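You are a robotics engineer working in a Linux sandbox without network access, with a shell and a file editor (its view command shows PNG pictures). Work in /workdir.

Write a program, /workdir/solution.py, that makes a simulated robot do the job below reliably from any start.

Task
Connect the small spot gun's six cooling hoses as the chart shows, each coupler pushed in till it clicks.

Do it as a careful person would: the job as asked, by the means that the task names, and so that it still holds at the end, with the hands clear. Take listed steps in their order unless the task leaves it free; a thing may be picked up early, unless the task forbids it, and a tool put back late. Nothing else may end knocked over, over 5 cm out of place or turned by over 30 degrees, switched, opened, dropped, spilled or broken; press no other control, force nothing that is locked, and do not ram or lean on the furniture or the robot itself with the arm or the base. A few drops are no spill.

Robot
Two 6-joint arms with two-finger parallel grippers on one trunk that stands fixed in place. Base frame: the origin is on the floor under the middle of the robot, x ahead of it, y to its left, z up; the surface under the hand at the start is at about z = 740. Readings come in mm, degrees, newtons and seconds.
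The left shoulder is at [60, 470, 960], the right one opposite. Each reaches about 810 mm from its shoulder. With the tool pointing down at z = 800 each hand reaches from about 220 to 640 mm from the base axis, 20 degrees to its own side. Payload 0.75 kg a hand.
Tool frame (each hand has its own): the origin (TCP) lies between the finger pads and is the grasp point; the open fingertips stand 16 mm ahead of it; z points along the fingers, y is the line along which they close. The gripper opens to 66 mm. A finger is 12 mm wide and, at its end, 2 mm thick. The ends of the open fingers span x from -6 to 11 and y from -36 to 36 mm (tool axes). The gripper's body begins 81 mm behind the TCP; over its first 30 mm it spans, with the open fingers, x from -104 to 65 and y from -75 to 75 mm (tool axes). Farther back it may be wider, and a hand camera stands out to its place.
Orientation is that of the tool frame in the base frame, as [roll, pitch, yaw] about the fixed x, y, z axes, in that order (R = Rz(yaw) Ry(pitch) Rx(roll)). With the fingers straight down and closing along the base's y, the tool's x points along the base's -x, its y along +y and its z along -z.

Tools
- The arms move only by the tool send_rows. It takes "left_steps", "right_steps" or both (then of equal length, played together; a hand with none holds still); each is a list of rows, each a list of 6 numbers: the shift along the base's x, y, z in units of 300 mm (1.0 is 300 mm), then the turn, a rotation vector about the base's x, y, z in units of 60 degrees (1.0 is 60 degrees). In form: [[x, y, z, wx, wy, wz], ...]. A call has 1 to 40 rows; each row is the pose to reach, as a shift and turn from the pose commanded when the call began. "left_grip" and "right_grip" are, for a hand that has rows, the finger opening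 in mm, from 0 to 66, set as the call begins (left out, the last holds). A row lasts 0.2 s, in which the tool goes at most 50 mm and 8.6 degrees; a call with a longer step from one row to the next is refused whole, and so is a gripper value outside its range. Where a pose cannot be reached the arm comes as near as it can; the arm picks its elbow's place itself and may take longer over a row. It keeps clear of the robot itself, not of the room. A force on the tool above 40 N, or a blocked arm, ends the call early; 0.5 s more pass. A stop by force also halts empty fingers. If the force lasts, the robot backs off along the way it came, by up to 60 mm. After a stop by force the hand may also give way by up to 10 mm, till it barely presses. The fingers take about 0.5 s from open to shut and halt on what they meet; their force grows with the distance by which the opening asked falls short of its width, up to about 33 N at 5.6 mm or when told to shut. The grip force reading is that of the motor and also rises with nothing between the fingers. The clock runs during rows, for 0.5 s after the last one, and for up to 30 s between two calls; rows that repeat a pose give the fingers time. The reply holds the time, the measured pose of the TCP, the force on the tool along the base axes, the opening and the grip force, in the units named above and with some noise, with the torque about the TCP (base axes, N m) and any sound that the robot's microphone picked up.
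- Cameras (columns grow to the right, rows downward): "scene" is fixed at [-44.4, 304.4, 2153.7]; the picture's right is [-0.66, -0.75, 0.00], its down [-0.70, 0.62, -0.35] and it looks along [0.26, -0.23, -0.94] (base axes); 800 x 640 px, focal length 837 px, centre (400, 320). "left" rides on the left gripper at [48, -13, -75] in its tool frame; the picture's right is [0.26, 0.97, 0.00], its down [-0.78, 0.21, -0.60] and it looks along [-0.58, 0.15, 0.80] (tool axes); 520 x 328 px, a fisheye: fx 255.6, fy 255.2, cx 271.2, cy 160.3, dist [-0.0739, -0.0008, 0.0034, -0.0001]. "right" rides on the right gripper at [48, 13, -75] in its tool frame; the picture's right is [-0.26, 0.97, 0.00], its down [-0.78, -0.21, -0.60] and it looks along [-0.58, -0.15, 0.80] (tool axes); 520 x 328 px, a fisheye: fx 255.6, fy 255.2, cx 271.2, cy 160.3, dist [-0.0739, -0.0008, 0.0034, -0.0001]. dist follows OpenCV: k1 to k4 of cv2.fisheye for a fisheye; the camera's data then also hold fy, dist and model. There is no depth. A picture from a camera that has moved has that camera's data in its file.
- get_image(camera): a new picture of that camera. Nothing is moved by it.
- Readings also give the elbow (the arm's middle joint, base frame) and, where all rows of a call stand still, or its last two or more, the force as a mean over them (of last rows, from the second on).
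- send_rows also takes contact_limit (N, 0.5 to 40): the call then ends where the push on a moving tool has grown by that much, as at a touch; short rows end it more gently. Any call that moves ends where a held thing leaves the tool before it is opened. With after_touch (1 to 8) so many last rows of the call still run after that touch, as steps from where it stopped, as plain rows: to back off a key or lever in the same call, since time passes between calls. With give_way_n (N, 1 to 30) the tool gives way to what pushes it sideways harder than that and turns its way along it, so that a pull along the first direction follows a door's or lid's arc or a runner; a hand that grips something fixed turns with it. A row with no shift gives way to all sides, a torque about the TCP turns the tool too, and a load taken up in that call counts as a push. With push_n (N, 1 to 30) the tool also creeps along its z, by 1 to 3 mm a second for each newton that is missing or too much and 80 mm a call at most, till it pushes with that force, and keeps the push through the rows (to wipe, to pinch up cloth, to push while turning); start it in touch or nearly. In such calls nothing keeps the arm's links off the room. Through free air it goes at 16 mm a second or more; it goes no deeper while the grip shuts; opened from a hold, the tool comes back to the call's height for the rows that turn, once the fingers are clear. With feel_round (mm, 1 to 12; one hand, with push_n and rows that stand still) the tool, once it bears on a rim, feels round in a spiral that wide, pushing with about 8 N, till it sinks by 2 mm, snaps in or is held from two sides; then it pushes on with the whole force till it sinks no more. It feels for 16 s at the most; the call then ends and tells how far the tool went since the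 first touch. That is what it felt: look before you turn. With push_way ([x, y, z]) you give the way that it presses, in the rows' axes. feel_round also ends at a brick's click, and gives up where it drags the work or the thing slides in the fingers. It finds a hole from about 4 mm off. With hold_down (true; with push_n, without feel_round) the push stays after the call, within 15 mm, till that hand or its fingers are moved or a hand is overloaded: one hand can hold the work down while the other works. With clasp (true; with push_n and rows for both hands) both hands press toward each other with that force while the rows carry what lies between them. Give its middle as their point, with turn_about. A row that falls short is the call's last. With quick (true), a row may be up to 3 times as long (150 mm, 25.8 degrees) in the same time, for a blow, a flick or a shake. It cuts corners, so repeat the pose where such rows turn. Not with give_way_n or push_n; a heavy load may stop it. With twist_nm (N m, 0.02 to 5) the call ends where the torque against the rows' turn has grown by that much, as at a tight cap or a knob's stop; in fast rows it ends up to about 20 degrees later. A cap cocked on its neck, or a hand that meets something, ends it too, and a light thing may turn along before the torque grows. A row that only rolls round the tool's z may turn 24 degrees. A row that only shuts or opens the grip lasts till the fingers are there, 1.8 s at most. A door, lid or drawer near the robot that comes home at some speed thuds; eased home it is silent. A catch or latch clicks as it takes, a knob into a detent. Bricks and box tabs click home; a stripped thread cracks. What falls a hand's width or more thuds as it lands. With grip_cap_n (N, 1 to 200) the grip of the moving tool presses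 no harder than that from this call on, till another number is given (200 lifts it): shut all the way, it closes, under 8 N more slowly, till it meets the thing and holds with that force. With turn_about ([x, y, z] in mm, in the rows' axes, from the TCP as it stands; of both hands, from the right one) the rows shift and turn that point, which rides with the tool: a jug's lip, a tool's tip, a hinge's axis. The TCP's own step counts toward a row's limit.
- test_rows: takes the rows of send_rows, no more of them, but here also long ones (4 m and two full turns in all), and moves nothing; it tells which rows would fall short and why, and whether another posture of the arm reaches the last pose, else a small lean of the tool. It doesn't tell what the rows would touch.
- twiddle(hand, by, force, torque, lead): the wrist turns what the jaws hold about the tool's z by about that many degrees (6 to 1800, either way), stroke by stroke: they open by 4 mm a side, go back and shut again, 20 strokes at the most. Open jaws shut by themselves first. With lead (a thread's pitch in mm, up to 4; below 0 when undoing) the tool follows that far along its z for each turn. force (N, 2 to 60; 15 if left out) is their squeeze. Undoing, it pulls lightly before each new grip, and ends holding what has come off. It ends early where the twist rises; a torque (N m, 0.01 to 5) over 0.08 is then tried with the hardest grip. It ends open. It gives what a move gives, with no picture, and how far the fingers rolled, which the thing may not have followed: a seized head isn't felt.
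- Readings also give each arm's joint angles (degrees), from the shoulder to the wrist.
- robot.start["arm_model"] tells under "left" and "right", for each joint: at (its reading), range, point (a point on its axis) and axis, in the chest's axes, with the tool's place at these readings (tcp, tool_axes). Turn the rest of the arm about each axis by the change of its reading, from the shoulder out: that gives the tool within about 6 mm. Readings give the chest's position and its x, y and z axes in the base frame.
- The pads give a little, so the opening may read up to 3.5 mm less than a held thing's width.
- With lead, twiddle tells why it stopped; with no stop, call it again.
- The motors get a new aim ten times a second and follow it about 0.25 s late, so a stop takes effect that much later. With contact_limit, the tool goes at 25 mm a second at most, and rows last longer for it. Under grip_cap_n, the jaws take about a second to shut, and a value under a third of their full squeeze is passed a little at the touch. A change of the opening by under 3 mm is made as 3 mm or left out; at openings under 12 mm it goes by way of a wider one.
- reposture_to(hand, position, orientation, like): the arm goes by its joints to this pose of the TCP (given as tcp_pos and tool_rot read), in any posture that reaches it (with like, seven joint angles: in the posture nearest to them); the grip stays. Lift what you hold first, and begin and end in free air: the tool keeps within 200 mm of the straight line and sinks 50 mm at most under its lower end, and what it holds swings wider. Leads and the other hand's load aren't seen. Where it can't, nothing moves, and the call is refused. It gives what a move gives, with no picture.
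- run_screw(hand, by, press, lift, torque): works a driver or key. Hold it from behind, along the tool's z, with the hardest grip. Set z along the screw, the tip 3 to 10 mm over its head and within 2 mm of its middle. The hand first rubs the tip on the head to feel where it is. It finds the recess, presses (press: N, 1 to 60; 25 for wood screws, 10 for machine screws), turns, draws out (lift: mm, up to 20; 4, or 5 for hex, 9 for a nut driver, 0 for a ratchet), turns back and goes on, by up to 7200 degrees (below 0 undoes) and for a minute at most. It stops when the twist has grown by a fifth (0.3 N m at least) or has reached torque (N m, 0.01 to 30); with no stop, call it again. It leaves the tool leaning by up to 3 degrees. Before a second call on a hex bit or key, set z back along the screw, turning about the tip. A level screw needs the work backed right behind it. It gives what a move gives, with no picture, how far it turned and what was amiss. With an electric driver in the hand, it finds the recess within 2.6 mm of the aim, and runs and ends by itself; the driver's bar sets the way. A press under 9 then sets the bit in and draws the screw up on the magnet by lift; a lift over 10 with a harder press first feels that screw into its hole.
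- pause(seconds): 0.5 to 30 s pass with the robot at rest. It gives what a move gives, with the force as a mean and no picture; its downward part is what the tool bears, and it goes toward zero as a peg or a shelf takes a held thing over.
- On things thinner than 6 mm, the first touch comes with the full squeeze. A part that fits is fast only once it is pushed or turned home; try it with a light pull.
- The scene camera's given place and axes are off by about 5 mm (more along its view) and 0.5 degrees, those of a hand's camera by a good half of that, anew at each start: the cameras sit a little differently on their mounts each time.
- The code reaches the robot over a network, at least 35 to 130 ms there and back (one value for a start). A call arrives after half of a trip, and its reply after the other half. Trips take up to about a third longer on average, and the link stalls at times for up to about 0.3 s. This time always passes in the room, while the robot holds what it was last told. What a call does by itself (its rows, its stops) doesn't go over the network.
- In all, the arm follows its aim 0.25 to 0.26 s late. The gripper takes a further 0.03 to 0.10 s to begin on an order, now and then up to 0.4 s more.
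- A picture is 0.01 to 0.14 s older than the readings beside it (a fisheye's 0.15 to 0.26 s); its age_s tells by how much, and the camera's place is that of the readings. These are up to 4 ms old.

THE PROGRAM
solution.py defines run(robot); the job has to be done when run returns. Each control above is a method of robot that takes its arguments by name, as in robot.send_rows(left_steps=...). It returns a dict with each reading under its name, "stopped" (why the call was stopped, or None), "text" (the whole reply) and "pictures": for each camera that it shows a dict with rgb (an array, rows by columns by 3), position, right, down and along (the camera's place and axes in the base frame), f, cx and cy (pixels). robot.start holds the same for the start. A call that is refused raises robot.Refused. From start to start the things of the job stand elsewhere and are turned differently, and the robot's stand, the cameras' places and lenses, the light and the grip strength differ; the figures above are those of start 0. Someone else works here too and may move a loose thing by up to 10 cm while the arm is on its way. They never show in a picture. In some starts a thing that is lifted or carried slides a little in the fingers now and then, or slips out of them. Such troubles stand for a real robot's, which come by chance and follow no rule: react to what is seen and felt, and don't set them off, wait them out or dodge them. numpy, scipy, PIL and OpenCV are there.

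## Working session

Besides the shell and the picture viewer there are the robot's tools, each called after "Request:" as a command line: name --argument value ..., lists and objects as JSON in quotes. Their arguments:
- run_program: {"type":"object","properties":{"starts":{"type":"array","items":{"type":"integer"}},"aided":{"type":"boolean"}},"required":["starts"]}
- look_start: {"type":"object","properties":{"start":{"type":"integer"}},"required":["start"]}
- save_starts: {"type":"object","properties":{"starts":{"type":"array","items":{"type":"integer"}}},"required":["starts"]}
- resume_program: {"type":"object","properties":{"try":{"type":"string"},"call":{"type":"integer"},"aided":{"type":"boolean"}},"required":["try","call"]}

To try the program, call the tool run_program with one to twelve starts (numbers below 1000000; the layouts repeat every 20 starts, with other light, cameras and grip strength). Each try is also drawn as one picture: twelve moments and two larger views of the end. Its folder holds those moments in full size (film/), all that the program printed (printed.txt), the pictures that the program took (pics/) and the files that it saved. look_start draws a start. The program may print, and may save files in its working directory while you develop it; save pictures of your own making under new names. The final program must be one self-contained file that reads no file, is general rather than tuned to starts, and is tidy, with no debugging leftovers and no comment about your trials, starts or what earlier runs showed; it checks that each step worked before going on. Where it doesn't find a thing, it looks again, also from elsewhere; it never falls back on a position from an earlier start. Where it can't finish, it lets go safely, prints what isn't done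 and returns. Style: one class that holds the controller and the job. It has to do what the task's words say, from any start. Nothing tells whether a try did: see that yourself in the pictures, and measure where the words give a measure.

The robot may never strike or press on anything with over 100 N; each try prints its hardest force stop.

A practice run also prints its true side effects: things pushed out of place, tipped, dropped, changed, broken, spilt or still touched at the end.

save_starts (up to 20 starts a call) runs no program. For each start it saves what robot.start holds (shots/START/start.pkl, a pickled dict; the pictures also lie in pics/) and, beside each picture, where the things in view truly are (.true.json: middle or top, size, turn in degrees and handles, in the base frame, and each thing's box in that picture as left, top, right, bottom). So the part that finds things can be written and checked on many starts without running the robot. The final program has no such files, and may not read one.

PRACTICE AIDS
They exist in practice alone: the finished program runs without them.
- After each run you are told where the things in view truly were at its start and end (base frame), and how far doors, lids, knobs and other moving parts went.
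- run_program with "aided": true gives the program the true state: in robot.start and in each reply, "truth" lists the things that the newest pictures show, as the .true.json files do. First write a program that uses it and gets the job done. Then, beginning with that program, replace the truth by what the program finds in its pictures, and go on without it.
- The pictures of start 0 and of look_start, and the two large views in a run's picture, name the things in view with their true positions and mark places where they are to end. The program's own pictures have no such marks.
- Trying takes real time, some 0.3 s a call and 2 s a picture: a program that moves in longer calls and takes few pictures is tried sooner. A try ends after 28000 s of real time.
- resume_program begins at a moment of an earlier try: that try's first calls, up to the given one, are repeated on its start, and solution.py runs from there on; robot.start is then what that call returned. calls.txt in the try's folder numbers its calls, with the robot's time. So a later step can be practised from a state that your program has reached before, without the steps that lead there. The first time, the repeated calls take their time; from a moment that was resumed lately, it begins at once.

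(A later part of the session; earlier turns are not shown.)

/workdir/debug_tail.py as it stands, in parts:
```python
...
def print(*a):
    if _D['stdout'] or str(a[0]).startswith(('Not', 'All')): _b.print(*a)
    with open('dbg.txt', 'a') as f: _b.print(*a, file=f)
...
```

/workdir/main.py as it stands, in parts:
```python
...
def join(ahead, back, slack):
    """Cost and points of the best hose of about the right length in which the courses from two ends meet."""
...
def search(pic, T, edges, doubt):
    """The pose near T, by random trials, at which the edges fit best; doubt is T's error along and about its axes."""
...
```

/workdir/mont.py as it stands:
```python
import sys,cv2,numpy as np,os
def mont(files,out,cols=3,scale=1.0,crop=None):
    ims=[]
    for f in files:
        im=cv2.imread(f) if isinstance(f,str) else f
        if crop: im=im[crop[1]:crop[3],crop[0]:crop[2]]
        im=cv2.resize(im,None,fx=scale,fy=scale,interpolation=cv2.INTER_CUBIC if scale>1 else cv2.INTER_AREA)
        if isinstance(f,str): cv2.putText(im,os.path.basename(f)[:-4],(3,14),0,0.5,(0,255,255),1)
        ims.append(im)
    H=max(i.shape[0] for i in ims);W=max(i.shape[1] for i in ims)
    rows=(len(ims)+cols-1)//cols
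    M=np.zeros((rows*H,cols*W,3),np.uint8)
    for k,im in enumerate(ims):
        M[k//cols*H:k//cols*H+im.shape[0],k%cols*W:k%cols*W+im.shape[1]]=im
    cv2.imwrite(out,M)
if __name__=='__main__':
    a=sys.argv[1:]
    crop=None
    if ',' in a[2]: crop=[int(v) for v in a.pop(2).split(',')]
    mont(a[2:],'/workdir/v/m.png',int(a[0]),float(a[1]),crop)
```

Request:
run_program --starts '[0,1,2,3,4,5,6,7,8,9,10,11]'

```text
start 0: the program ran to its end; ended at 798 s after 507 calls; force stops 26, the hardest at 56 N; side effects: none; picture: runs/022_start0/film.png
truly, at the start (base frame, mm): blue cooling hose middle [222.0, -67.0, 745.0]; blue hose coupler middle [222.0, 183.0, 748.0], turned 0.0 degrees; blue hose coupler middle [221.0, -317.0, 748.0], turned 0.0 degrees; blue cooling hose middle [270.0, 31.0, 745.0]; blue hose coupler middle [269.0, 281.0, 748.0], turned 0.0 degrees; blue hose coupler middle [271.0, -220.0, 748.0], turned 0.0 degrees; blue cooling hose middle [326.0, -33.0, 745.0]; blue hose coupler middle [322.0, 217.0, 748.0], turned 1.0 degrees; blue hose coupler middle [330.0, -283.0, 748.0], turned 1.0 degrees; red cooling hose middle [348.0, 70.0, 745.0]; red hose coupler middle [349.0, 320.0, 748.0], turned 0.0 degrees; red hose coupler middle [348.0, -180.0, 748.0], turned 0.0 degrees; red cooling hose middle [399.0, -112.0, 747.0]; red hose coupler middle [468.0, 127.0, 749.0], turned -110.0 degrees; red hose coupler middle [356.0, -358.0, 748.0], turned -7.0 degrees; red cooling hose middle [429.0, 132.0, 745.0]
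truly, at the end (base frame, mm): blue cooling hose middle [348.0, 172.0, 774.0]; blue hose coupler middle [472.0, 256.0, 802.0], turned -90.0 degrees; blue hose coupler middle [471.0, 89.0, 802.0], turned -88.0 degrees; blue cooling hose middle [349.0, -53.0, 779.0]; blue hose coupler middle [472.0, 54.0, 802.0], turned -89.0 degrees; blue hose coupler middle [472.0, -155.0, 802.0], turned 101.0 degrees; blue cooling hose middle [365.0, -131.0, 781.0]; blue hose coupler middle [471.0, 18.0, 802.0], turned 87.0 degrees; blue hose coupler middle [472.0, -285.0, 802.0], turned 92.0 degrees; red cooling hose middle [344.0, -120.0, 781.0]; red hose coupler middle [472.0, -54.0, 802.0], turned -90.0 degrees; red hose coupler middle [472.0, -191.0, 802.0], turned -89.0 degrees; red cooling hose middle [354.0, -204.0, 773.0]; red hose coupler middle [472.0, -90.0, 802.0], turned 95.0 degrees; red hose coupler middle [472.0, -321.0, 802.0], turned -88.0 degrees; red cooling hose middle [355.0, 101.0, 771.0]
All six hoses are connected.

start 1: the program ran to its end; ended at 894 s after 547 calls; force stops 28, the hardest at 40 N; side effects: none; picture: runs/022_start1/film.png
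truly, at the start (base frame, mm): blue cooling hose middle [221.0, -20.0, 745.0]; blue hose coupler middle [229.0, 230.0, 748.0], turned -2.0 degrees; blue hose coupler middle [213.0, -270.0, 748.0], turned -2.0 degrees; blue cooling hose middle [287.0, 53.0, 745.0]; blue hose coupler middle [293.0, 303.0, 748.0], turned -1.0 degrees; blue hose coupler middle [282.0, -197.0, 748.0], turned -1.0 degrees; blue cooling hose middle [302.0, -81.0, 745.0]; blue hose coupler middle [316.0, 168.0, 748.0], turned -3.0 degrees; blue hose coupler middle [288.0, -331.0, 748.0], turned -3.0 degrees; red cooling hose middle [356.0, 68.0, 745.0]; red hose coupler middle [356.0, 318.0, 748.0], turned 0.0 degrees; red hose coupler middle [356.0, -182.0, 748.0], turned 0.0 degrees; red cooling hose middle [398.0, -69.0, 745.0]; red hose coupler middle [388.0, 180.0, 748.0], turned 3.0 degrees; red hose coupler middle [408.0, -319.0, 748.0], turned 3.0 degrees; red cooling hose middle [469.0, 143.0, 745.0]
truly, at the end (base frame, mm): blue cooling hose middle [347.0, 174.0, 777.0]; blue hose coupler middle [471.0, 256.0, 802.0], turned -89.0 degrees; blue hose coupler middle [472.0, 90.0, 802.0], turned -88.0 degrees; blue cooling hose middle [363.0, -131.0, 786.0]; blue hose coupler middle [471.0, 18.0, 802.0], turned -146.0 degrees; blue hose coupler middle [472.0, -285.0, 802.0], turned -89.0 degrees; blue cooling hose middle [350.0, -51.0, 777.0]; blue hose coupler middle [472.0, 54.0, 802.0], turned -105.0 degrees; blue hose coupler middle [472.0, -155.0, 802.0], turned -89.0 degrees; red cooling hose middle [356.0, -187.0, 774.0]; red hose coupler middle [472.0, -90.0, 802.0], turned -92.0 degrees; red hose coupler middle [472.0, -321.0, 802.0], turned -91.0 degrees; red cooling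 hose middle [401.0, 39.0, 794.0]; red hose coupler middle [471.0, 219.0, 802.0], turned -89.0 degrees; red hose coupler middle [472.0, -18.0, 802.0], turned 86.0 degrees; red cooling hose middle [356.0, -152.0, 769.0]
All six hoses are connected.

start 2: the program ran to its end; ended at 779 s after 475 calls; force stops 21, the hardest at 50 N; side effects: none; picture: runs/022_start2/film.png
truly, at the start (base frame, mm): blue cooling hose middle [262.0, -101.0, 745.0]; blue hose coupler middle [249.0, 149.0, 748.0], turned 3.0 degrees; blue hose coupler middle [275.0, -351.0, 748.0], turned 3.0 degrees; blue cooling hose middle [305.0, 81.0, 745.0]; blue hose coupler middle [336.0, 329.0, 748.0], turned -7.0 degrees; blue hose coupler middle [278.0, -167.0, 748.0], turned -7.0 degrees; blue cooling hose middle [312.0, -88.0, 747.0]; blue hose coupler middle [275.0, 159.0, 749.0], turned -74.0 degrees; blue hose coupler middle [328.0, -337.0, 748.0], turned 5.0 degrees; red cooling hose middle [384.0, 109.0, 745.0]; red hose coupler middle [446.0, 351.0, 748.0], turned -17.0 degrees; red hose coupler middle [335.0, -136.0, 748.0], turned -12.0 degrees; red cooling hose middle [470.0, -122.0, 745.0]; red hose coupler middle [467.0, 128.0, 748.0], turned 1.0 degrees; red cooling hose middle [427.0, -91.0, 745.0]; red hose coupler middle [450.0, 157.0, 748.0], turned -12.0 degrees
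truly, at the end (base frame, mm): blue cooling hose middle [362.0, -185.0, 785.0]; blue hose coupler middle [471.0, -32.0, 802.0], turned -89.0 degrees; blue hose coupler middle [472.0, -335.0, 802.0], turned 176.0 degrees; blue cooling hose middle [380.0, 58.0, 799.0]; blue hose coupler middle [471.0, 205.0, 802.0], turned -88.0 degrees; blue hose coupler middle [472.0, 40.0, 802.0], turned -90.0 degrees; blue cooling hose middle [356.0, -121.0, 772.0]; blue hose coupler middle [472.0, 4.0, 802.0], turned -89.0 degrees; blue hose coupler middle [472.0, -205.0, 802.0], turned -168.0 degrees; red cooling hose middle [355.0, -135.0, 788.0]; red hose coupler middle [472.0, -103.0, 802.0], turned 90.0 degrees; red hose coupler middle [472.0, -241.0, 802.0], turned 90.0 degrees; red cooling hose middle [374.0, -215.0, 781.0]; red hose coupler middle [472.0, -140.0, 802.0], turned 89.0 degrees; red hose coupler middle [471.0, -371.0, 802.0], turned 89.0 degrees; red cooling hose middle [368.0, 23.0, 771.0]
All six hoses are connected.

start 3: the program ran to its end; ended at 696 s after 424 calls; force stops 16, the hardest at 40 N; side effects: none; picture: runs/022_start3/film.png
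truly, at the start (base frame, mm): blue cooling hose middle [217.0, -77.0, 745.0]; blue hose coupler middle [219.0, 173.0, 748.0], turned 0.0 degrees; blue hose coupler middle [216.0, -327.0, 748.0], turned 0.0 degrees; blue cooling hose middle [314.0, 141.0, 745.0]; blue hose coupler middle [359.0, 387.0, 748.0], turned -10.0 degrees; blue hose coupler middle [268.0, -104.0, 748.0], turned -10.0 degrees; blue cooling hose middle [423.0, -110.0, 748.0]; blue hose coupler middle [479.0, 133.0, 748.0], turned 170.0 degrees; blue hose coupler middle [381.0, -355.0, 748.0], turned -5.0 degrees; red cooling hose middle [443.0, 140.0, 745.0]; red hose coupler middle [454.0, 390.0, 748.0], turned -2.0 degrees; red hose coupler middle [453.0, -109.0, 748.0], turned 14.0 degrees; red cooling hose middle [346.0, -44.0, 745.0]; red hose coupler middle [366.0, 206.0, 748.0], turned -4.0 degrees; red hose coupler middle [326.0, -293.0, 748.0], turned -4.0 degrees; red cooling hose middle [401.0, 21.0, 747.0]
truly, at the end (base frame, mm): blue cooling hose middle [348.0, -45.0, 785.0]; blue hose coupler middle [471.0, 54.0, 802.0], turned -92.0 degrees; blue hose coupler middle [472.0, -155.0, 802.0], turned -90.0 degrees; blue cooling hose middle [358.0, 134.0, 783.0]; blue hose coupler middle [472.0, 256.0, 802.0], turned -87.0 degrees; blue hose coupler middle [472.0, 89.0, 802.0], turned 174.0 degrees; blue cooling hose middle [377.0, -154.0, 780.0]; blue hose coupler middle [472.0, 18.0, 802.0], turned 91.0 degrees; blue hose coupler middle [472.0, -285.0, 802.0], turned 90.0 degrees; red cooling hose middle [380.0, 53.0, 783.0]; red hose coupler middle [472.0, 219.0, 802.0], turned 89.0 degrees; red hose coupler middle [472.0, -18.0, 802.0], turned -93.0 degrees; red cooling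 hose middle [365.0, -178.0, 771.0]; red hose coupler middle [472.0, -90.0, 802.0], turned -93.0 degrees; red hose coupler middle [472.0, -321.0, 802.0], turned -138.0 degrees; red cooling hose middle [379.0, -57.0, 784.0]
All six hoses are connected.

start 4: the program ran to its end; ended at 1006 s after 606 calls; force stops 23, the hardest at 40 N; side effects: none; picture: runs/022_start4/film.png
truly, at the start (base frame, mm): blue cooling hose middle [238.0, -33.0, 745.0]; blue hose coupler middle [213.0, 216.0, 748.0], turned 6.0 degrees; blue hose coupler middle [263.0, -282.0, 748.0], turned 6.0 degrees; blue cooling hose middle [255.0, 111.0, 745.0]; blue hose coupler middle [232.0, 360.0, 748.0], turned 5.0 degrees; blue hose coupler middle [277.0, -139.0, 748.0], turned 5.0 degrees; blue cooling hose middle [351.0, -161.0, 745.0]; blue hose coupler middle [302.0, 84.0, 748.0], turned 8.0 degrees; blue hose coupler middle [404.0, -405.0, 748.0], turned 7.0 degrees; red cooling hose middle [372.0, -71.0, 747.0]; red hose coupler middle [431.0, 171.0, 748.0], turned -11.0 degrees; red hose coupler middle [301.0, -310.0, 749.0], turned 168.0 degrees; red cooling hose middle [352.0, 31.0, 748.0]; red hose coupler middle [314.0, 278.0, 748.0], turned 7.0 degrees; red hose coupler middle [400.0, -214.0, 749.0], turned -75.0 degrees; red cooling hose middle [464.0, 138.0, 745.0]
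truly, at the end (base frame, mm): blue cooling hose middle [349.0, -52.0, 780.0]; blue hose coupler middle [472.0, 54.0, 802.0], turned -87.0 degrees; blue hose coupler middle [472.0, -155.0, 802.0], turned -90.0 degrees; blue cooling hose middle [347.0, 174.0, 775.0]; blue hose coupler middle [472.0, 256.0, 802.0], turned -89.0 degrees; blue hose coupler middle [472.0, 90.0, 802.0], turned -89.0 degrees; blue cooling hose middle [365.0, -133.0, 776.0]; blue hose coupler middle [472.0, 18.0, 802.0], turned -87.0 degrees; blue hose coupler middle [472.0, -285.0, 802.0], turned -121.0 degrees; red cooling hose middle [361.0, -184.0, 773.0]; red hose coupler middle [472.0, -89.0, 802.0], turned -94.0 degrees; red hose coupler middle [471.0, -321.0, 802.0], turned 89.0 degrees; red cooling hose middle [354.0, 100.0, 775.0]; red hose coupler middle [472.0, 220.0, 802.0], turned 90.0 degrees; red hose coupler middle [471.0, -18.0, 802.0], turned 90.0 degrees; red cooling hose middle [349.0, -148.0, 775.0]
All six hoses are connected.

start 5: the program ran to its end; ended at 1017 s after 475 calls; force stops 19, the hardest at 49 N; side effects: none; picture: runs/022_start5/film.png
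truly, at the start (base frame, mm): blue cooling hose middle [310.0, -26.0, 749.0]; blue hose coupler middle [389.0, 205.0, 749.0], turned 154.0 degrees; blue hose coupler middle [296.0, -273.0, 748.0], turned 0.0 degrees; blue cooling hose middle [297.0, 171.0, 745.0]; blue hose coupler middle [272.0, 420.0, 748.0], turned 1.0 degrees; blue hose coupler middle [323.0, -77.0, 748.0], turned 3.0 degrees; blue cooling hose middle [351.0, -13.0, 745.0]; blue hose coupler middle [357.0, 237.0, 748.0], turned 6.0 degrees; blue hose coupler middle [347.0, -263.0, 748.0], turned 1.0 degrees; red cooling hose middle [406.0, 184.0, 745.0]; red hose coupler middle [420.0, 434.0, 748.0], turned -2.0 degrees; red hose coupler middle [392.0, -65.0, 748.0], turned -3.0 degrees; red cooling hose middle [471.0, -109.0, 745.0]; red hose coupler middle [486.0, 140.0, 748.0], turned 15.0 degrees; red hose coupler middle [427.0, -355.0, 748.0], turned -12.0 degrees; red cooling hose middle [436.0, -113.0, 747.0]
truly, at the end (base frame, mm): blue cooling hose middle [415.0, -73.0, 790.0]; blue hose coupler middle [521.0, 68.0, 802.0], turned 90.0 degrees; blue hose coupler middle [522.0, -235.0, 802.0], turned 87.0 degrees; blue cooling hose middle [297.0, 171.0, 745.0]; blue hose coupler middle [272.0, 420.0, 748.0], turned 2.0 degrees; blue hose coupler middle [323.0, -77.0, 749.0], turned 4.0 degrees; blue cooling hose middle [342.0, 25.0, 745.0]; blue hose coupler middle [347.0, 275.0, 749.0], turned -4.0 degrees; blue hose coupler middle [345.0, -225.0, 749.0], turned 1.0 degrees; red cooling hose middle [416.0, 194.0, 745.0]; red hose coupler middle [419.0, 443.0, 749.0], turned -177.0 degrees; red hose coupler middle [394.0, -55.0, 749.0], turned -6.0 degrees; red cooling hose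 middle [486.0, 23.0, 785.0]; red hose coupler middle [522.0, -4.0, 802.0], turned -92.0 degrees; red hose coupler middle [630.0, -65.0, 749.0], turned -149.0 degrees; red cooling hose middle [400.0, 153.0, 802.0]
cycle limit

start 6: the program ran to its end; ended at 802 s after 476 calls; force stops 21, the hardest at 40 N; side effects: none; picture: runs/022_start6/film.png
truly, at the start (base frame, mm): blue cooling hose middle [224.0, -25.0, 745.0]; blue hose coupler middle [207.0, 224.0, 748.0], turned 12.0 degrees; blue hose coupler middle [219.0, -274.0, 748.0], turned -1.0 degrees; blue cooling hose middle [254.0, 108.0, 745.0]; blue hose coupler middle [246.0, 358.0, 748.0], turned 7.0 degrees; blue hose coupler middle [255.0, -142.0, 748.0], turned 2.0 degrees; blue cooling hose middle [386.0, -68.0, 745.0]; blue hose coupler middle [455.0, 172.0, 748.0], turned -12.0 degrees; blue hose coupler middle [321.0, -309.0, 748.0], turned -10.0 degrees; red cooling hose middle [312.0, 45.0, 745.0]; red hose coupler middle [292.0, 294.0, 748.0], turned 4.0 degrees; red hose coupler middle [331.0, -204.0, 748.0], turned -179.0 degrees; red cooling hose middle [365.0, -61.0, 748.0]; red hose coupler middle [314.0, 183.0, 748.0], turned 21.0 degrees; red hose coupler middle [389.0, -309.0, 748.0], turned 2.0 degrees; red cooling hose middle [416.0, -24.0, 748.0]
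truly, at the end (base frame, mm): blue cooling hose middle [348.0, -53.0, 784.0]; blue hose coupler middle [472.0, 54.0, 802.0], turned -90.0 degrees; blue hose coupler middle [471.0, -155.0, 802.0], turned -89.0 degrees; blue cooling hose middle [347.0, 174.0, 777.0]; blue hose coupler middle [472.0, 256.0, 802.0], turned -87.0 degrees; blue hose coupler middle [472.0, 90.0, 802.0], turned -89.0 degrees; blue cooling hose middle [364.0, -131.0, 779.0]; blue hose coupler middle [472.0, 18.0, 802.0], turned -86.0 degrees; blue hose coupler middle [472.0, -285.0, 802.0], turned -136.0 degrees; red cooling hose middle [353.0, 102.0, 777.0]; red hose coupler middle [472.0, 220.0, 802.0], turned -90.0 degrees; red hose coupler middle [472.0, -18.0, 802.0], turned -90.0 degrees; red cooling hose middle [357.0, -190.0, 773.0]; red hose coupler middle [472.0, -90.0, 802.0], turned -91.0 degrees; red hose coupler middle [472.0, -321.0, 802.0], turned -91.0 degrees; red cooling hose middle [349.0, -153.0, 781.0]
All six hoses are connected.

start 7: the program ran to its end; ended at 910 s after 537 calls; force stops 21, the hardest at 40 N; side effects: none; picture: runs/022_start7/film.png
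truly, at the start (base frame, mm): blue cooling hose middle [244.0, -104.0, 745.0]; blue hose coupler middle [244.0, 146.0, 748.0], turned 0.0 degrees; blue hose coupler middle [245.0, -354.0, 748.0], turned 0.0 degrees; blue cooling hose middle [272.0, 108.0, 745.0]; blue hose coupler middle [277.0, 358.0, 748.0], turned -1.0 degrees; blue hose coupler middle [268.0, -142.0, 748.0], turned -1.0 degrees; blue cooling hose middle [301.0, -150.0, 745.0]; blue hose coupler middle [311.0, 100.0, 748.0], turned -1.0 degrees; blue hose coupler middle [292.0, -400.0, 748.0], turned -1.0 degrees; red cooling hose middle [468.0, 13.0, 745.0]; red hose coupler middle [475.0, 263.0, 748.0], turned 0.0 degrees; red hose coupler middle [458.0, -237.0, 748.0], turned -2.0 degrees; red cooling hose middle [505.0, -129.0, 747.0]; red hose coupler middle [487.0, 120.0, 748.0], turned 5.0 degrees; red hose coupler middle [522.0, -378.0, 749.0], turned -84.0 degrees; red cooling hose middle [371.0, 99.0, 745.0]
truly, at the end (base frame, mm): blue cooling hose middle [347.0, -46.0, 791.0]; blue hose coupler middle [472.0, 54.0, 802.0], turned -90.0 degrees; blue hose coupler middle [472.0, -155.0, 802.0], turned -90.0 degrees; blue cooling hose middle [346.0, 173.0, 785.0]; blue hose coupler middle [472.0, 256.0, 802.0], turned 91.0 degrees; blue hose coupler middle [472.0, 90.0, 802.0], turned 90.0 degrees; blue cooling hose middle [364.0, -127.0, 786.0]; blue hose coupler middle [471.0, 18.0, 802.0], turned -91.0 degrees; blue hose coupler middle [472.0, -285.0, 802.0], turned -155.0 degrees; red cooling hose middle [352.0, -205.0, 777.0]; red hose coupler middle [471.0, -90.0, 802.0], turned -77.0 degrees; red hose coupler middle [472.0, -321.0, 802.0], turned 107.0 degrees; red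 cooling hose middle [353.0, -102.0, 774.0]; red hose coupler middle [472.0, -54.0, 802.0], turned 89.0 degrees; red hose coupler middle [472.0, -191.0, 802.0], turned -87.0 degrees; red cooling hose middle [357.0, 94.0, 783.0]
All six hoses are connected.

start 8: the program ran to its end; ended at 1218 s after 664 calls; force stops 27, the hardest at 40 N; side effects: none; picture: runs/022_start8/film.png
truly, at the start (base frame, mm): blue cooling hose middle [280.0, -22.0, 745.0]; blue hose coupler middle [278.0, 228.0, 748.0], turned 0.0 degrees; blue hose coupler middle [281.0, -272.0, 748.0], turned 0.0 degrees; blue cooling hose middle [321.0, 150.0, 745.0]; blue hose coupler middle [311.0, 400.0, 748.0], turned 2.0 degrees; blue hose coupler middle [331.0, -99.0, 748.0], turned 2.0 degrees; blue cooling hose middle [466.0, -14.0, 749.0]; blue hose coupler middle [491.0, 234.0, 750.0], turned 173.0 degrees; blue hose coupler middle [451.0, -263.0, 748.0], turned -3.0 degrees; red cooling hose middle [427.0, 209.0, 748.0]; red hose coupler middle [390.0, 455.0, 748.0], turned -1.0 degrees; red hose coupler middle [488.0, -33.0, 749.0], turned -163.0 degrees; red cooling hose middle [478.0, 129.0, 747.0]; red hose coupler middle [521.0, 375.0, 748.0], turned -3.0 degrees; red hose coupler middle [423.0, -115.0, 748.0], turned -9.0 degrees; red cooling hose middle [495.0, 150.0, 745.0]
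truly, at the end (base frame, mm): blue cooling hose middle [399.0, 46.0, 780.0]; blue hose coupler middle [522.0, 154.0, 802.0], turned -91.0 degrees; blue hose coupler middle [522.0, -55.0, 802.0], turned -94.0 degrees; blue cooling hose middle [398.0, 271.0, 773.0]; blue hose coupler middle [522.0, 356.0, 802.0], turned -90.0 degrees; blue hose coupler middle [522.0, 190.0, 802.0], turned -91.0 degrees; blue cooling hose middle [415.0, -31.0, 779.0]; blue hose coupler middle [522.0, 118.0, 801.0], turned -91.0 degrees; blue hose coupler middle [522.0, -185.0, 802.0], turned -90.0 degrees; red cooling hose middle [403.0, -105.0, 776.0]; red hose coupler middle [521.0, 10.0, 802.0], turned 89.0 degrees; red hose coupler middle [522.0, -221.0, 802.0], turned 91.0 degrees; red cooling hose middle [397.0, -24.0, 776.0]; red hose coupler middle [522.0, 46.0, 802.0], turned 91.0 degrees; red hose coupler middle [522.0, -91.0, 802.0], turned -89.0 degrees; red cooling hose middle [406.0, 202.0, 772.0]
All six hoses are connected.

start 9: the program ran to its end; ended at 720 s after 455 calls; force stops 23, the hardest at 54 N; side effects: none; picture: runs/022_start9/film.png
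truly, at the start (base frame, mm): blue cooling hose middle [251.0, -143.0, 745.0]; blue hose coupler middle [217.0, 105.0, 748.0], turned 8.0 degrees; blue hose coupler middle [286.0, -390.0, 748.0], turned 8.0 degrees; blue cooling hose middle [253.0, 56.0, 745.0]; blue hose coupler middle [234.0, 306.0, 748.0], turned 4.0 degrees; blue hose coupler middle [271.0, -193.0, 748.0], turned 4.0 degrees; blue cooling hose middle [454.0, -168.0, 751.0]; blue hose coupler middle [468.0, 78.0, 748.0], turned -4.0 degrees; blue hose coupler middle [394.0, -408.0, 748.0], turned 144.0 degrees; red cooling hose middle [300.0, 68.0, 745.0]; red hose coupler middle [272.0, 317.0, 748.0], turned 7.0 degrees; red hose coupler middle [328.0, -180.0, 748.0], turned 7.0 degrees; red cooling hose middle [411.0, -145.0, 748.0]; red hose coupler middle [365.0, 100.0, 748.0], turned 14.0 degrees; red hose coupler middle [460.0, -390.0, 749.0], turned -75.0 degrees; red cooling hose middle [441.0, 103.0, 745.0]
truly, at the end (base frame, mm): blue cooling hose middle [347.0, 171.0, 777.0]; blue hose coupler middle [472.0, 256.0, 802.0], turned -89.0 degrees; blue hose coupler middle [472.0, 89.0, 802.0], turned -87.0 degrees; blue cooling hose middle [348.0, -47.0, 782.0]; blue hose coupler middle [472.0, 54.0, 802.0], turned -89.0 degrees; blue hose coupler middle [471.0, -155.0, 802.0], turned -91.0 degrees; blue cooling hose middle [377.0, -153.0, 775.0]; blue hose coupler middle [472.0, 18.0, 802.0], turned -89.0 degrees; blue hose coupler middle [472.0, -285.0, 802.0], turned 99.0 degrees; red cooling hose middle [346.0, -119.0, 775.0]; red hose coupler middle [472.0, -54.0, 802.0], turned -91.0 degrees; red hose coupler middle [472.0, -191.0, 802.0], turned -91.0 degrees; red cooling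 hose middle [368.0, -170.0, 772.0]; red hose coupler middle [472.0, -90.0, 802.0], turned -92.0 degrees; red hose coupler middle [472.0, -321.0, 802.0], turned -92.0 degrees; red cooling hose middle [372.0, 59.0, 782.0]
All six hoses are connected.

start 10: the program ran to its end; ended at 837 s after 475 calls; force stops 18, the hardest at 40 N; side effects: none; picture: runs/022_start10/film.png
truly, at the start (base frame, mm): blue cooling hose middle [250.0, -7.0, 745.0]; blue hose coupler middle [246.0, 243.0, 748.0], turned 1.0 degrees; blue hose coupler middle [254.0, -257.0, 748.0], turned 1.0 degrees; blue cooling hose middle [281.0, 139.0, 745.0]; blue hose coupler middle [305.0, 388.0, 748.0], turned -8.0 degrees; blue hose coupler middle [266.0, -110.0, 748.0], turned -6.0 degrees; blue cooling hose middle [403.0, -49.0, 751.0]; blue hose coupler middle [478.0, 186.0, 749.0], turned 160.0 degrees; blue hose coupler middle [393.0, -294.0, 748.0], turned 8.0 degrees; red cooling hose middle [370.0, 208.0, 745.0]; red hose coupler middle [366.0, 458.0, 748.0], turned -1.0 degrees; red hose coupler middle [405.0, -38.0, 748.0], turned 18.0 degrees; red cooling hose middle [477.0, -25.0, 745.0]; red hose coupler middle [453.0, 224.0, 748.0], turned 17.0 degrees; red hose coupler middle [500.0, -274.0, 748.0], turned 10.0 degrees; red cooling hose middle [435.0, 210.0, 745.0]
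truly, at the end (base frame, mm): blue cooling hose middle [350.0, 49.0, 776.0]; blue hose coupler middle [472.0, 154.0, 802.0], turned -88.0 degrees; blue hose coupler middle [472.0, -55.0, 802.0], turned -88.0 degrees; blue cooling hose middle [348.0, 273.0, 773.0]; blue hose coupler middle [472.0, 356.0, 802.0], turned -85.0 degrees; blue hose coupler middle [471.0, 189.0, 802.0], turned -87.0 degrees; blue cooling hose middle [370.0, -34.0, 778.0]; blue hose coupler middle [472.0, 118.0, 802.0], turned 91.0 degrees; blue hose coupler middle [472.0, -185.0, 802.0], turned 90.0 degrees; red cooling hose middle [398.0, -11.0, 793.0]; red hose coupler middle [472.0, -91.0, 802.0], turned -89.0 degrees; red hose coupler middle [486.0, -55.0, 761.0], turned -32.0 degrees; red cooling hose middle [373.0, -74.0, 777.0]; red hose coupler middle [472.0, 10.0, 802.0], turned -90.0 degrees; red hose coupler middle [472.0, -221.0, 802.0], turned -115.0 degrees; red cooling hose middle [428.0, 83.0, 764.0]
cycle limit

start 11: the program ran to its end; ended at 836 s after 508 calls; force stops 32, the hardest at 45 N; side effects: none; picture: runs/022_start11/film.png
truly, at the start (base frame, mm): blue cooling hose middle [285.0, -91.0, 745.0]; blue hose coupler middle [276.0, 159.0, 748.0], turned 2.0 degrees; blue hose coupler middle [295.0, -340.0, 748.0], turned 2.0 degrees; blue cooling hose middle [309.0, -3.0, 745.0]; blue hose coupler middle [307.0, 247.0, 748.0], turned 1.0 degrees; blue hose coupler middle [311.0, -253.0, 748.0], turned 1.0 degrees; blue cooling hose middle [360.0, -57.0, 745.0]; blue hose coupler middle [358.0, 194.0, 748.0], turned 0.0 degrees; blue hose coupler middle [361.0, -307.0, 748.0], turned 0.0 degrees; red cooling hose middle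 [397.0, 20.0, 745.0]; red hose coupler middle [418.0, 269.0, 748.0], turned -4.0 degrees; red hose coupler middle [376.0, -229.0, 748.0], turned -4.0 degrees; red cooling hose middle [480.0, -134.0, 745.0]; red hose coupler middle [525.0, 111.0, 748.0], turned -12.0 degrees; red hose coupler middle [418.0, -376.0, 748.0], turned -16.0 degrees; red cooling hose middle [488.0, -43.0, 748.0]
truly, at the end (base frame, mm): blue cooling hose middle [412.0, -182.0, 790.0]; blue hose coupler middle [522.0, -32.0, 802.0], turned 84.0 degrees; blue hose coupler middle [522.0, -335.0, 803.0], turned -86.0 degrees; blue cooling hose middle [398.0, 120.0, 773.0]; blue hose coupler middle [522.0, 206.0, 802.0], turned -89.0 degrees; blue hose coupler middle [522.0, 40.0, 802.0], turned -91.0 degrees; blue cooling hose middle [400.0, -100.0, 779.0]; blue hose coupler middle [522.0, 3.0, 801.0], turned 91.0 degrees; blue hose coupler middle [522.0, -205.0, 802.0], turned 90.0 degrees; red cooling hose middle [405.0, 51.0, 772.0]; red hose coupler middle [522.0, 170.0, 802.0], turned -78.0 degrees; red hose coupler middle [522.0, -68.0, 802.0], turned -85.0 degrees; red cooling hose middle [398.0, -175.0, 773.0]; red hose coupler middle [522.0, -104.0, 802.0], turned 89.0 degrees; red hose coupler middle [522.0, -241.0, 802.0], turned 90.0 degrees; red cooling hose middle [403.0, -259.0, 777.0]
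All six hoses are connected.
```

```bash
cd /workdir; cat > summ.py <<'E'
import sys,re,glob,os
for d in sorted(glob.glob('runs/%s_start*'%sys.argv[1]),key=lambda d:int(d.split('start')[-1])):
    if len(sys.argv)>2 and d.split('start')[-1] not in sys.argv[2:]: continue
    out=[];T=open(d+'/dbg.txt').read()
    for c in T.split('\n== ')[1:]:
        h=c.split('\n')[0];n=h.split()[0]
        m=re.search(r"real=\d+ (-?\d+) (.)\w+ (.)\w+ \((-?\d+),(-?\d+)\) yaw \S+ (\w+) .*-> (\S+)",h)
        if not m: out.append(n+':none');continue
        s='%s:%s%s%s>%s'%(n,m[2].upper(),m[3],'h'*(m[6]=='hose'),m[7])
        k=len(re.findall('press 1 ',c));s+='x%d'%k if k>1 else ''
        for key,f in (('lodged','L'),("robot's b",'b'),('thud','t'),('blocked','B'),('REFUSED','R')): s+=('!'+f)*(key in c)
        if 'force on' in c.split('sight')[0]: s+='!f'
        if 'FAILED' in c:
            s+='['+('left' if 'left the tool' in c else 'plug' if k else 'sight' if 'sight' in c else 'grip' if 'width' in c else 'short' if ' at [' in c else 'look' if 'hover' in c else 'reach')+']'
        out.append(s)
    print(d.split('_')[-1],'OK' if 'All six' in T else 'FAIL',' '.join(out))
E
python3 summ.py 022; python3 mont.py 3 .75 runs/022_start5/top{01,02,03,04,05,06,07,08,09,10,11,20}.jpg runs/022_start10/top{12,13,14,15,16,17}.jpg
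```

```text
start0 OK 1:Lr>B 2:Lrh>~ 3:Rr>4x3 4:Rr>F 5:Rr>6[look] 6:Lr>6 7:Lb>3 8:Rb>E[look] 9:Rbh>~ 10:Rb>E 11:Rb>C 12:Lb>2 13:Lr>5 14:Rrh>~!f 15:Rr>D 16:Lb>A 17:Lb>1
start1 OK 1:Rr>D 2:Lr>5 3:Rr>4 4:Rrh>~[look] 5:Rrh>~[look] 6:Rrh>~[look] 7:Rrh>~[look] 8:Rrh>~[look] 9:Rrh>~[look] 10:Rrh>~[look] 11:Lr>B 12:Rr>F!L[plug] 13:Rr>6 14:Rr>F 15:Lb>2 16:Rb>C 17:Lb>3x2 18:Rb>E 19:Lb>A 20:Lb>1!b[short] 21:Lbh>~ 22:Lb>1
start2 OK 1:Rrh>~ 2:Rr>F 3:Rr>6 4:Lr>B 5:Rr>4 6:Rb>C 7:Lb>2 8:Rr>D[sight] 9:Rb>E 10:Rb>3 11:Rb>1 12:Lb>A 13:Lrh>~!f 14:Lrh>~!f 15:Rr>D 16:Rr>5
start3 OK 1:Lr>B 2:Rr>4 3:Rb>E 4:Lb>3 5:Rr>F 6:Rr>6 7:Lb>1 8:Lb>A 9:Rr>D[grip] 10:Lr>5 11:Lrh>~ 12:Rr>D 13:Lb>2 14:Rb>C
start4 OK 1:Rr>D[left] 2:Rr>Dx3 3:Lr>5 4:Rr>F!L[plug] 5:Rr>6 6:Rr>F 7:Rb>E 8:Lb>3[short] 9:Rb>3[left] 10:Lbh>~[look] 11:Rbh>~[look] 12:Lbh>~ 13:Lb>3 14:Lr>B 15:Lrh>~ 16:Lr>4 17:Lb>2x2 18:Rb>C 19:Lb>A 20:Lb>1[short] 21:Lb>1!b[reach] 22:Rbh>~!b!f 23:Lb>1
start5 FAIL 1:Rr>F!L[plug] 2:Lr>B 3:Rr>4 4:Lr>5 5:Lrh>~[look] 6:Lrh>~!t!f 7:Lrh>~[look] 8:Lrh>~ 9:Lrh>~!f 10:Lrh>~[look] 11:Lrh>~!f 12:Lrh>~[look] 13:Lrh>~[look] 14:Lrh>~[look] 15:Lrh>~[look] 16:Lrh>~[look] 17:Lrh>~[look] 18:Lrh>~[look] 19:Lrh>~[look] 20:Lr>6!t[left] 21:Rb>E 22:Lb>3 23:Lrh>~[look] 24:Lrh>~!f 25:Lrh>~[look] 26:Lrh>~[look] 27:Lrh>~[look] 28:Lrh>~[look] 29:Lrh>~[grip] 30:Lrh>~[look] 31:Lrh>~[grip] 32:Lrh>~[look] 33:Lrh>~[look] 34:Lrh>~[grip] 35:Lrh>~
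start6 OK 1:Lr>5 2:Rr>D 3:Rb>E 4:Lb>3 5:Rr>F 6:Rr>6[short] 7:Rr>6 8:Lr>B 9:Rr>4[grip] 10:Lrh>~ 11:Rr>4 12:Lb>A 13:Lb>1[sight] 14:Lbh>~!f 15:Lb>1 16:Rb>C 17:Lb>2
start7 OK 1:Rr>~ 2:Rr>F[left] 3:Rr>F[left] 4:Rrh>~ 5:Rr>F 6:Rr>6 7:Lr>B 8:Rr>4!t[short] 9:Lrh>~ 10:Rr>4 11:Rr>D 12:Rr>5 13:Rb>E 14:Rbh>~ 15:Lb>3[short] 16:Rbh>~ 17:Lb>3 18:Lb>A 19:Lb>1 20:Lb>2 21:Rb>C
start8 OK 1:Lr>B 2:Lrh>~ 3:Lr>4 4:Rb>E 5:Lb>3[look] 6:Lb>3[look] 7:Lb>3[look] 8:Lbh>~[grip] 9:Lb>3[look] 10:Lb>3[look] 11:Rbh>~[look] 12:Rbh>~[grip] 13:Lbh>~ 14:Lb>3[look] 15:Lb>3[look] 16:Rbh>~ 17:Lb>3[look] 18:Lb>3[sight] 19:Lb>3[sight] 20:Lbh>~[grip] 21:Lb>3 22:Lr>6x3 23:Rr>F 24:Rr>D[sight] 25:Lrh>~ 26:Rr>D 27:Lr>5 28:Lb>1 29:Lb>A 30:Rb>C 31:Lb>2
start9 OK 1:Rb>E 2:Lb>3 3:Rr>4 4:Lr>B 5:Rr>F!f[sight] 6:Rr>6[grip] 7:Rr>6 8:Rr>F 9:Lr>5 10:Rr>D 11:Lb>2 12:Rb>C!f[short] 13:Rb>C 14:Lb>A 15:Lb>1
start10 FAIL 1:Rr>~ 2:Rr>F 3:Lr>6[short] 4:Rrh>~ 5:Lr>6 6:Lr>5 7:Lr>~ 8:Lr>D 9:Lb>3 10:Rb>E 11:Lr>B[sight] 12:Lb>A 13:Lb>1[sight] 14:Lbh>~ 15:Lb>1 16:Lb>2 17:Rb>C 18:none 19:none 20:none 21:none 22:none 23:none 24:none 25:none 26:none 27:none 28:none 29:none 30:none 31:none 32:none 33:none 34:none 35:none
start11 OK 1:Rr>F 2:Rr>6 3:Rr>D!f[left] 4:Rrh>~!f 5:Rr>D 6:Rrh>~!f 7:Rr>5 8:Lr>B 9:Rr>4[short] 10:Lrh>~ 11:Rr>4 12:Rb>C 13:Lb>2!t[left] 14:Lb>2 15:Rb>3x2!L 16:Rb>E 17:Rb>1 18:Lb>A
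```

View /workdir/v/m.png

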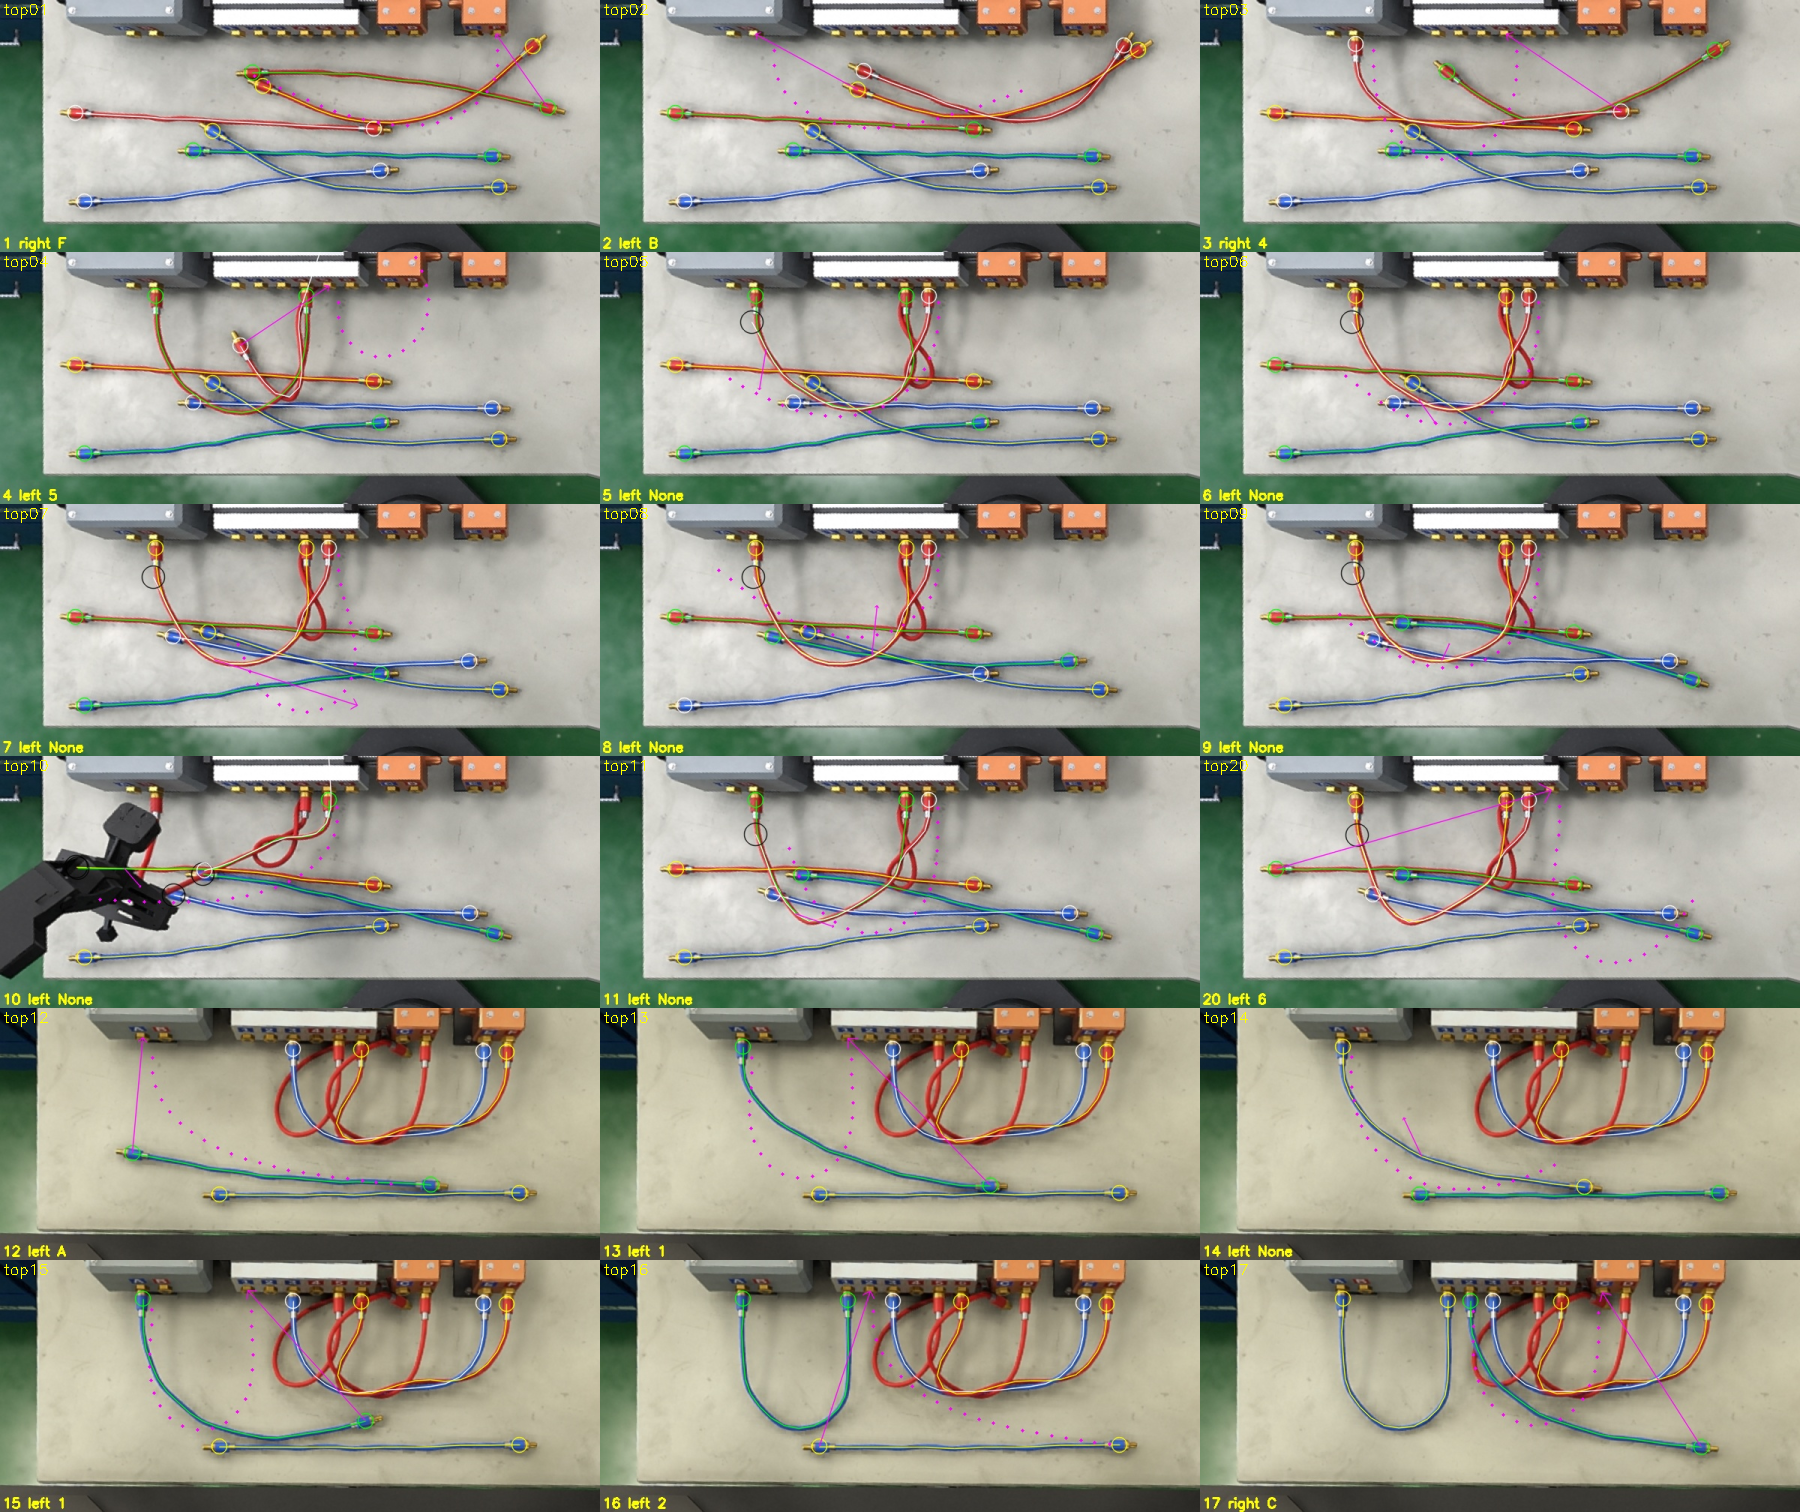

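```bash
cd /workdir; cyc(){ awk -v a="^== $2 " -v b="^== $(($2+1)) " '$0~a{p=1} $0~b{p=0} p' runs/022_start$1/dbg.txt | grep -v option | cut -c1-210; }; cyc 5 1; cyc 5 2 | tail -3; cyc 1 12 | tail -16; cyc 4 4 | tail -16; for c in 6 7 8; do cyc 10 $c | grep -E "^==|red \["; done; python3 mont.py 3 .75 runs/022_start10/top{01,05,06,07,08,09,11}.jpg runs/022_start1/top{03,04,11}.jpg runs/022_start8/top{04,05,09,14,17}.jpg
```

```text
== 1 t=39 real=41 136 right red (423,-354) yaw -103 end tilt 20 lean 0 -> F 0
  hover: reg [ 2.5 -4.6  1. ] 0.9 fit [ 2.7 -4.  -4.1] [ 0.  -2.5 -0.8] 0.88
  near: fit [ 2.6 -3.1 -3.4] [-0.  -2.7 -0.3] 0.83
   at [ 0.3  0.5 -6. ] [3.3, 1.9, 4.8]
   at [ 0.2 -0.2 -1.8] [4.2, 3.7, 2.9]
   at [ 0.3  0.1 -0.5] [3.7, 2.8, 3.1]
  width 15.7 30.9
  sight: slip [-2.4 -0.   1. ] [ 0.  -1.8  0.2] 0.66 socket [-4.2 -2.   1.1] [-0.2 -1.1 -1. ] 104 tip [-24.6  -0.4  13.9]
  sight: slip [-2.8 -0.2  0.9] [-0.  -1.9  0.3] 0.7 socket [-4.4 -1.  -0.2] [ 0.2 -0.1 -0.2] 87 tip [-15.1  -1.   -0.4]
   tip [-12.4  -0.5  -0.3] [-11.8, -7.9, 1.3]
   tip [-10.4  -0.   -0.3] [-13.2, -7.1, 2.2]
   tip [-7.9  0.2 -0.1] [-12.4, -7.1, 1.6]
   tip [-5.6 -0.   0.1] [-13.1, -7.1, 2.0]
   tip [-3.1 -0.2  0.1] [-12.8, -6.4, 1.5]
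   tip [-0.   0.8 -0.1] [-12.4, -6.2, 1.4]
   tip [ 2.6 -0.2 -0.5] [-13.4, -7.6, 2.5]
   press 1 [ 6.1 -0.2  1.1] [-12.9, -6.4, 0.6]  
   press 4 [8.8 0.4 1.5] [-19.8, -8.5, 4.5]  
   press 8 [8.9 0.8 0.9] [-29.3, -9.5, 6.5]  
   press 13 [9.  1.  0.5] [-35.2, -11.5, 5.8]  
   !! 78.6 right ['stopped in row 2 (right hand): the force on the tool passed its limit at 40 N (the re']
   press 30 [ 9.6  1.3 -0.9] [4.7, 3.1, 0.6] STOP 
   press 13 [ 9.9  1.5 -1. ] [-29.9, -8.2, 4.8]  
   !! 80.6 right ['stopped in row 3 (right hand): the force on the tool passed its limit at 40 N (the re']
   press 38 [11.5  1.3 -2. ] [6.6, 1.8, -1.0] STOP 
   press 13 [11.9  0.9 -2.1] [-26.6, -6.5, 4.4]  
   !! 82.6 right ['stopped in row 3 (right hand): the force on the tool passed its limit at 40 N (the re']
   press 46 [14.   0.7 -3.3] [2.1, 0.9, -1.2] STOP 
   press 13 [14.6  0.6 -3. ] [-30.7, -9.3, 1.1]  
   !! 84.5 right ['stopped in row 2 (right hand): the force on the tool passed its limit at 40 N (the re']
   press 56 [16.2  0.6 -2.9] [2.3, 1.2, -1.6] STOP 
  lodged [7.6 3.3 6.7] 0.13
  FAILED
  blue [-80, -64, -63, -62] [[((291, -272), 0.89), ((384, 205), 0.84)], [((342, -262), 0.92), ((352, 238), 0.83)], [((318, -74), 0.88), ((267, 419), 0.77)]]
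  red [-86, -75, -71, -69] [[((453, 130), 0.94), ((519, -337), 0.96)], [((388, -63), 0.94), ((414, 434), 0.88)], [((527, -313), 0.95), ((484, 120), 0.9)]]
   press 30 [17.5  0.3 -0.1] [0.6, -0.2, 1.0] STOP SNAP
  blue [-80, -64, -63, -63] [[((291, -272), 0.89), ((384, 205), 0.83)], [((342, -262), 0.92), ((352, 238), 0.83)], [((318, -74), 0.89), ((267, 419), 0.77)]]
  red [-66, -46, -45, -43] [[((388, -63), 0.89), ((414, 434), 0.88)], [((483, 148), 0.92), ((519, -299), 0.95)], ['B', ((417, -142), 0.88)]]
   press 4 [7.9 2.6 3.5] [-11.3, -2.9, 5.2]  
   press 8 [8.3 3.6 0.8] [-29.5, -6.9, 7.1]  
   press 13 [8.4 3.7 0.5] [-32.5, -6.5, 9.5]  
   !! 422.1 right ['stopped in row 2 (right hand): the force on the tool passed its limit at 40 N (the re']
   press 30 [10.9  3.8  0.3] [5.1, 0.4, -0.8] STOP 
   press 13 [11.3  3.5  0.1] [-27.4, -2.4, 9.4]  
   !! 424.1 right ['stopped in row 3 (right hand): the force on the tool passed its limit at 40 N (the re']
   press 38 [16.6  4.3 -0.1] [4.9, 1.3, -0.6] STOP 
   press 13 [21.6  1.2  2.5] [-17.6, -4.3, 1.6]  
   !! 426.1 right ['stopped in row 3 (right hand): the force on the tool passed its limit at 40 N (the re']
   press 46 [23.2  1.8 -1. ] [0.0, -0.1, -1.2] STOP 
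   press 13 [24.2  2.7 -2.3] [-31.4, -5.3, 2.6]  
  lodged [-1.6 -5.2  1.4] 0.12
  FAILED
  blue [-2, 9, 11, 11] [[((238, 232), 0.84), ((221, -266), 0.78)], [((302, 306), 0.84), ((290, -194), 0.66)], [((296, -328), 0.79), ((324, 171), 0.59)]]
  red [-80, -61, -61, -60] [['4', 'B'], ['D', '5'], [((333, 77), 0.89), ((474, -336), 0.88)]]
   press 13 [12.1  2.  -1.8] [1.1, 2.4, 1.0] STOP 
   !! 236.9 right ['stopped in row 3 (right hand): the force on the tool passed its limit at 40 N (the re']
   press 30 [12.7  1.8 -2.4] [1.7, 2.7, -0.9] STOP 
   press 13 [13.4  1.2 -2.4] [-28.3, -5.9, 7.8]  
   !! 238.9 right ['stopped in row 2 (right hand): the force on the tool passed its limit at 40 N (the re']
   press 38 [13.7  1.5 -2.9] [0.7, 0.4, 0.1] STOP 
   press 13 [14.3  0.9 -2.8] [-26.1, -2.2, 7.7]  
   !! 240.9 right ['stopped in row 3 (right hand): the force on the tool passed its limit at 40 N (the re']
   press 46 [15.6  1.4 -2.3] [1.4, 0.0, -0.1] STOP 
   press 13 [15.9  0.1 -2.4] [-27.2, -7.1, 4.5]  
   !! 242.9 right ['stopped in row 2 (right hand): the force on the tool passed its limit at 40 N (the re']
   press 56 [16.2  0.7 -2.5] [1.0, 1.0, 0.7] STOP 
  lodged [ 6.7 -2.2  5.6] 0.08
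  FAILED
  blue [-47, -29, -29, -28] [[((267, -274), 0.87), ((217, 226), 0.88)], [((408, -398), 0.89), ((306, 92), 0.84)], [((236, 372), 0.87), ((280, -123), 0.0)]]
  red [-85, -66, -65, -64] [['D', '5'], [((310, 286), 0.95), ((394, -207), 0.87)], [((396, 98), 0.94), ((448, -364), 0.93)]]
== 6 t=232 real=364 120 left red (432,466) yaw 92 end tilt 20 lean -10 -> 5 0
  red [-34, -19, -16, -11] [['F', '6'], ['5', ((378, 460), 0.83)], [((417, -132), 0.95), ((370, 355), 0.0)]]
== 7 t=287 real=461 -46 left red (378,460) yaw 87 end tilt 20 lean 0 flip -> ~ (319,448) yaw 89
  red [-36, -18, -11, -9] [['F', '6'], ['5', ((314, 446), 0.88)], [((422, -118), 0.94), ((298, 347), 0.0)]]
== 8 t=324 real=523 -45 left red (314,446) yaw 80 end tilt 28 lean 0 -> D -24
  red [-29, -21, -3, 16] [['F', '6'], ['5', 'D'], [((419, -30), 0.9), ((481, -100), 0.0)]]
```

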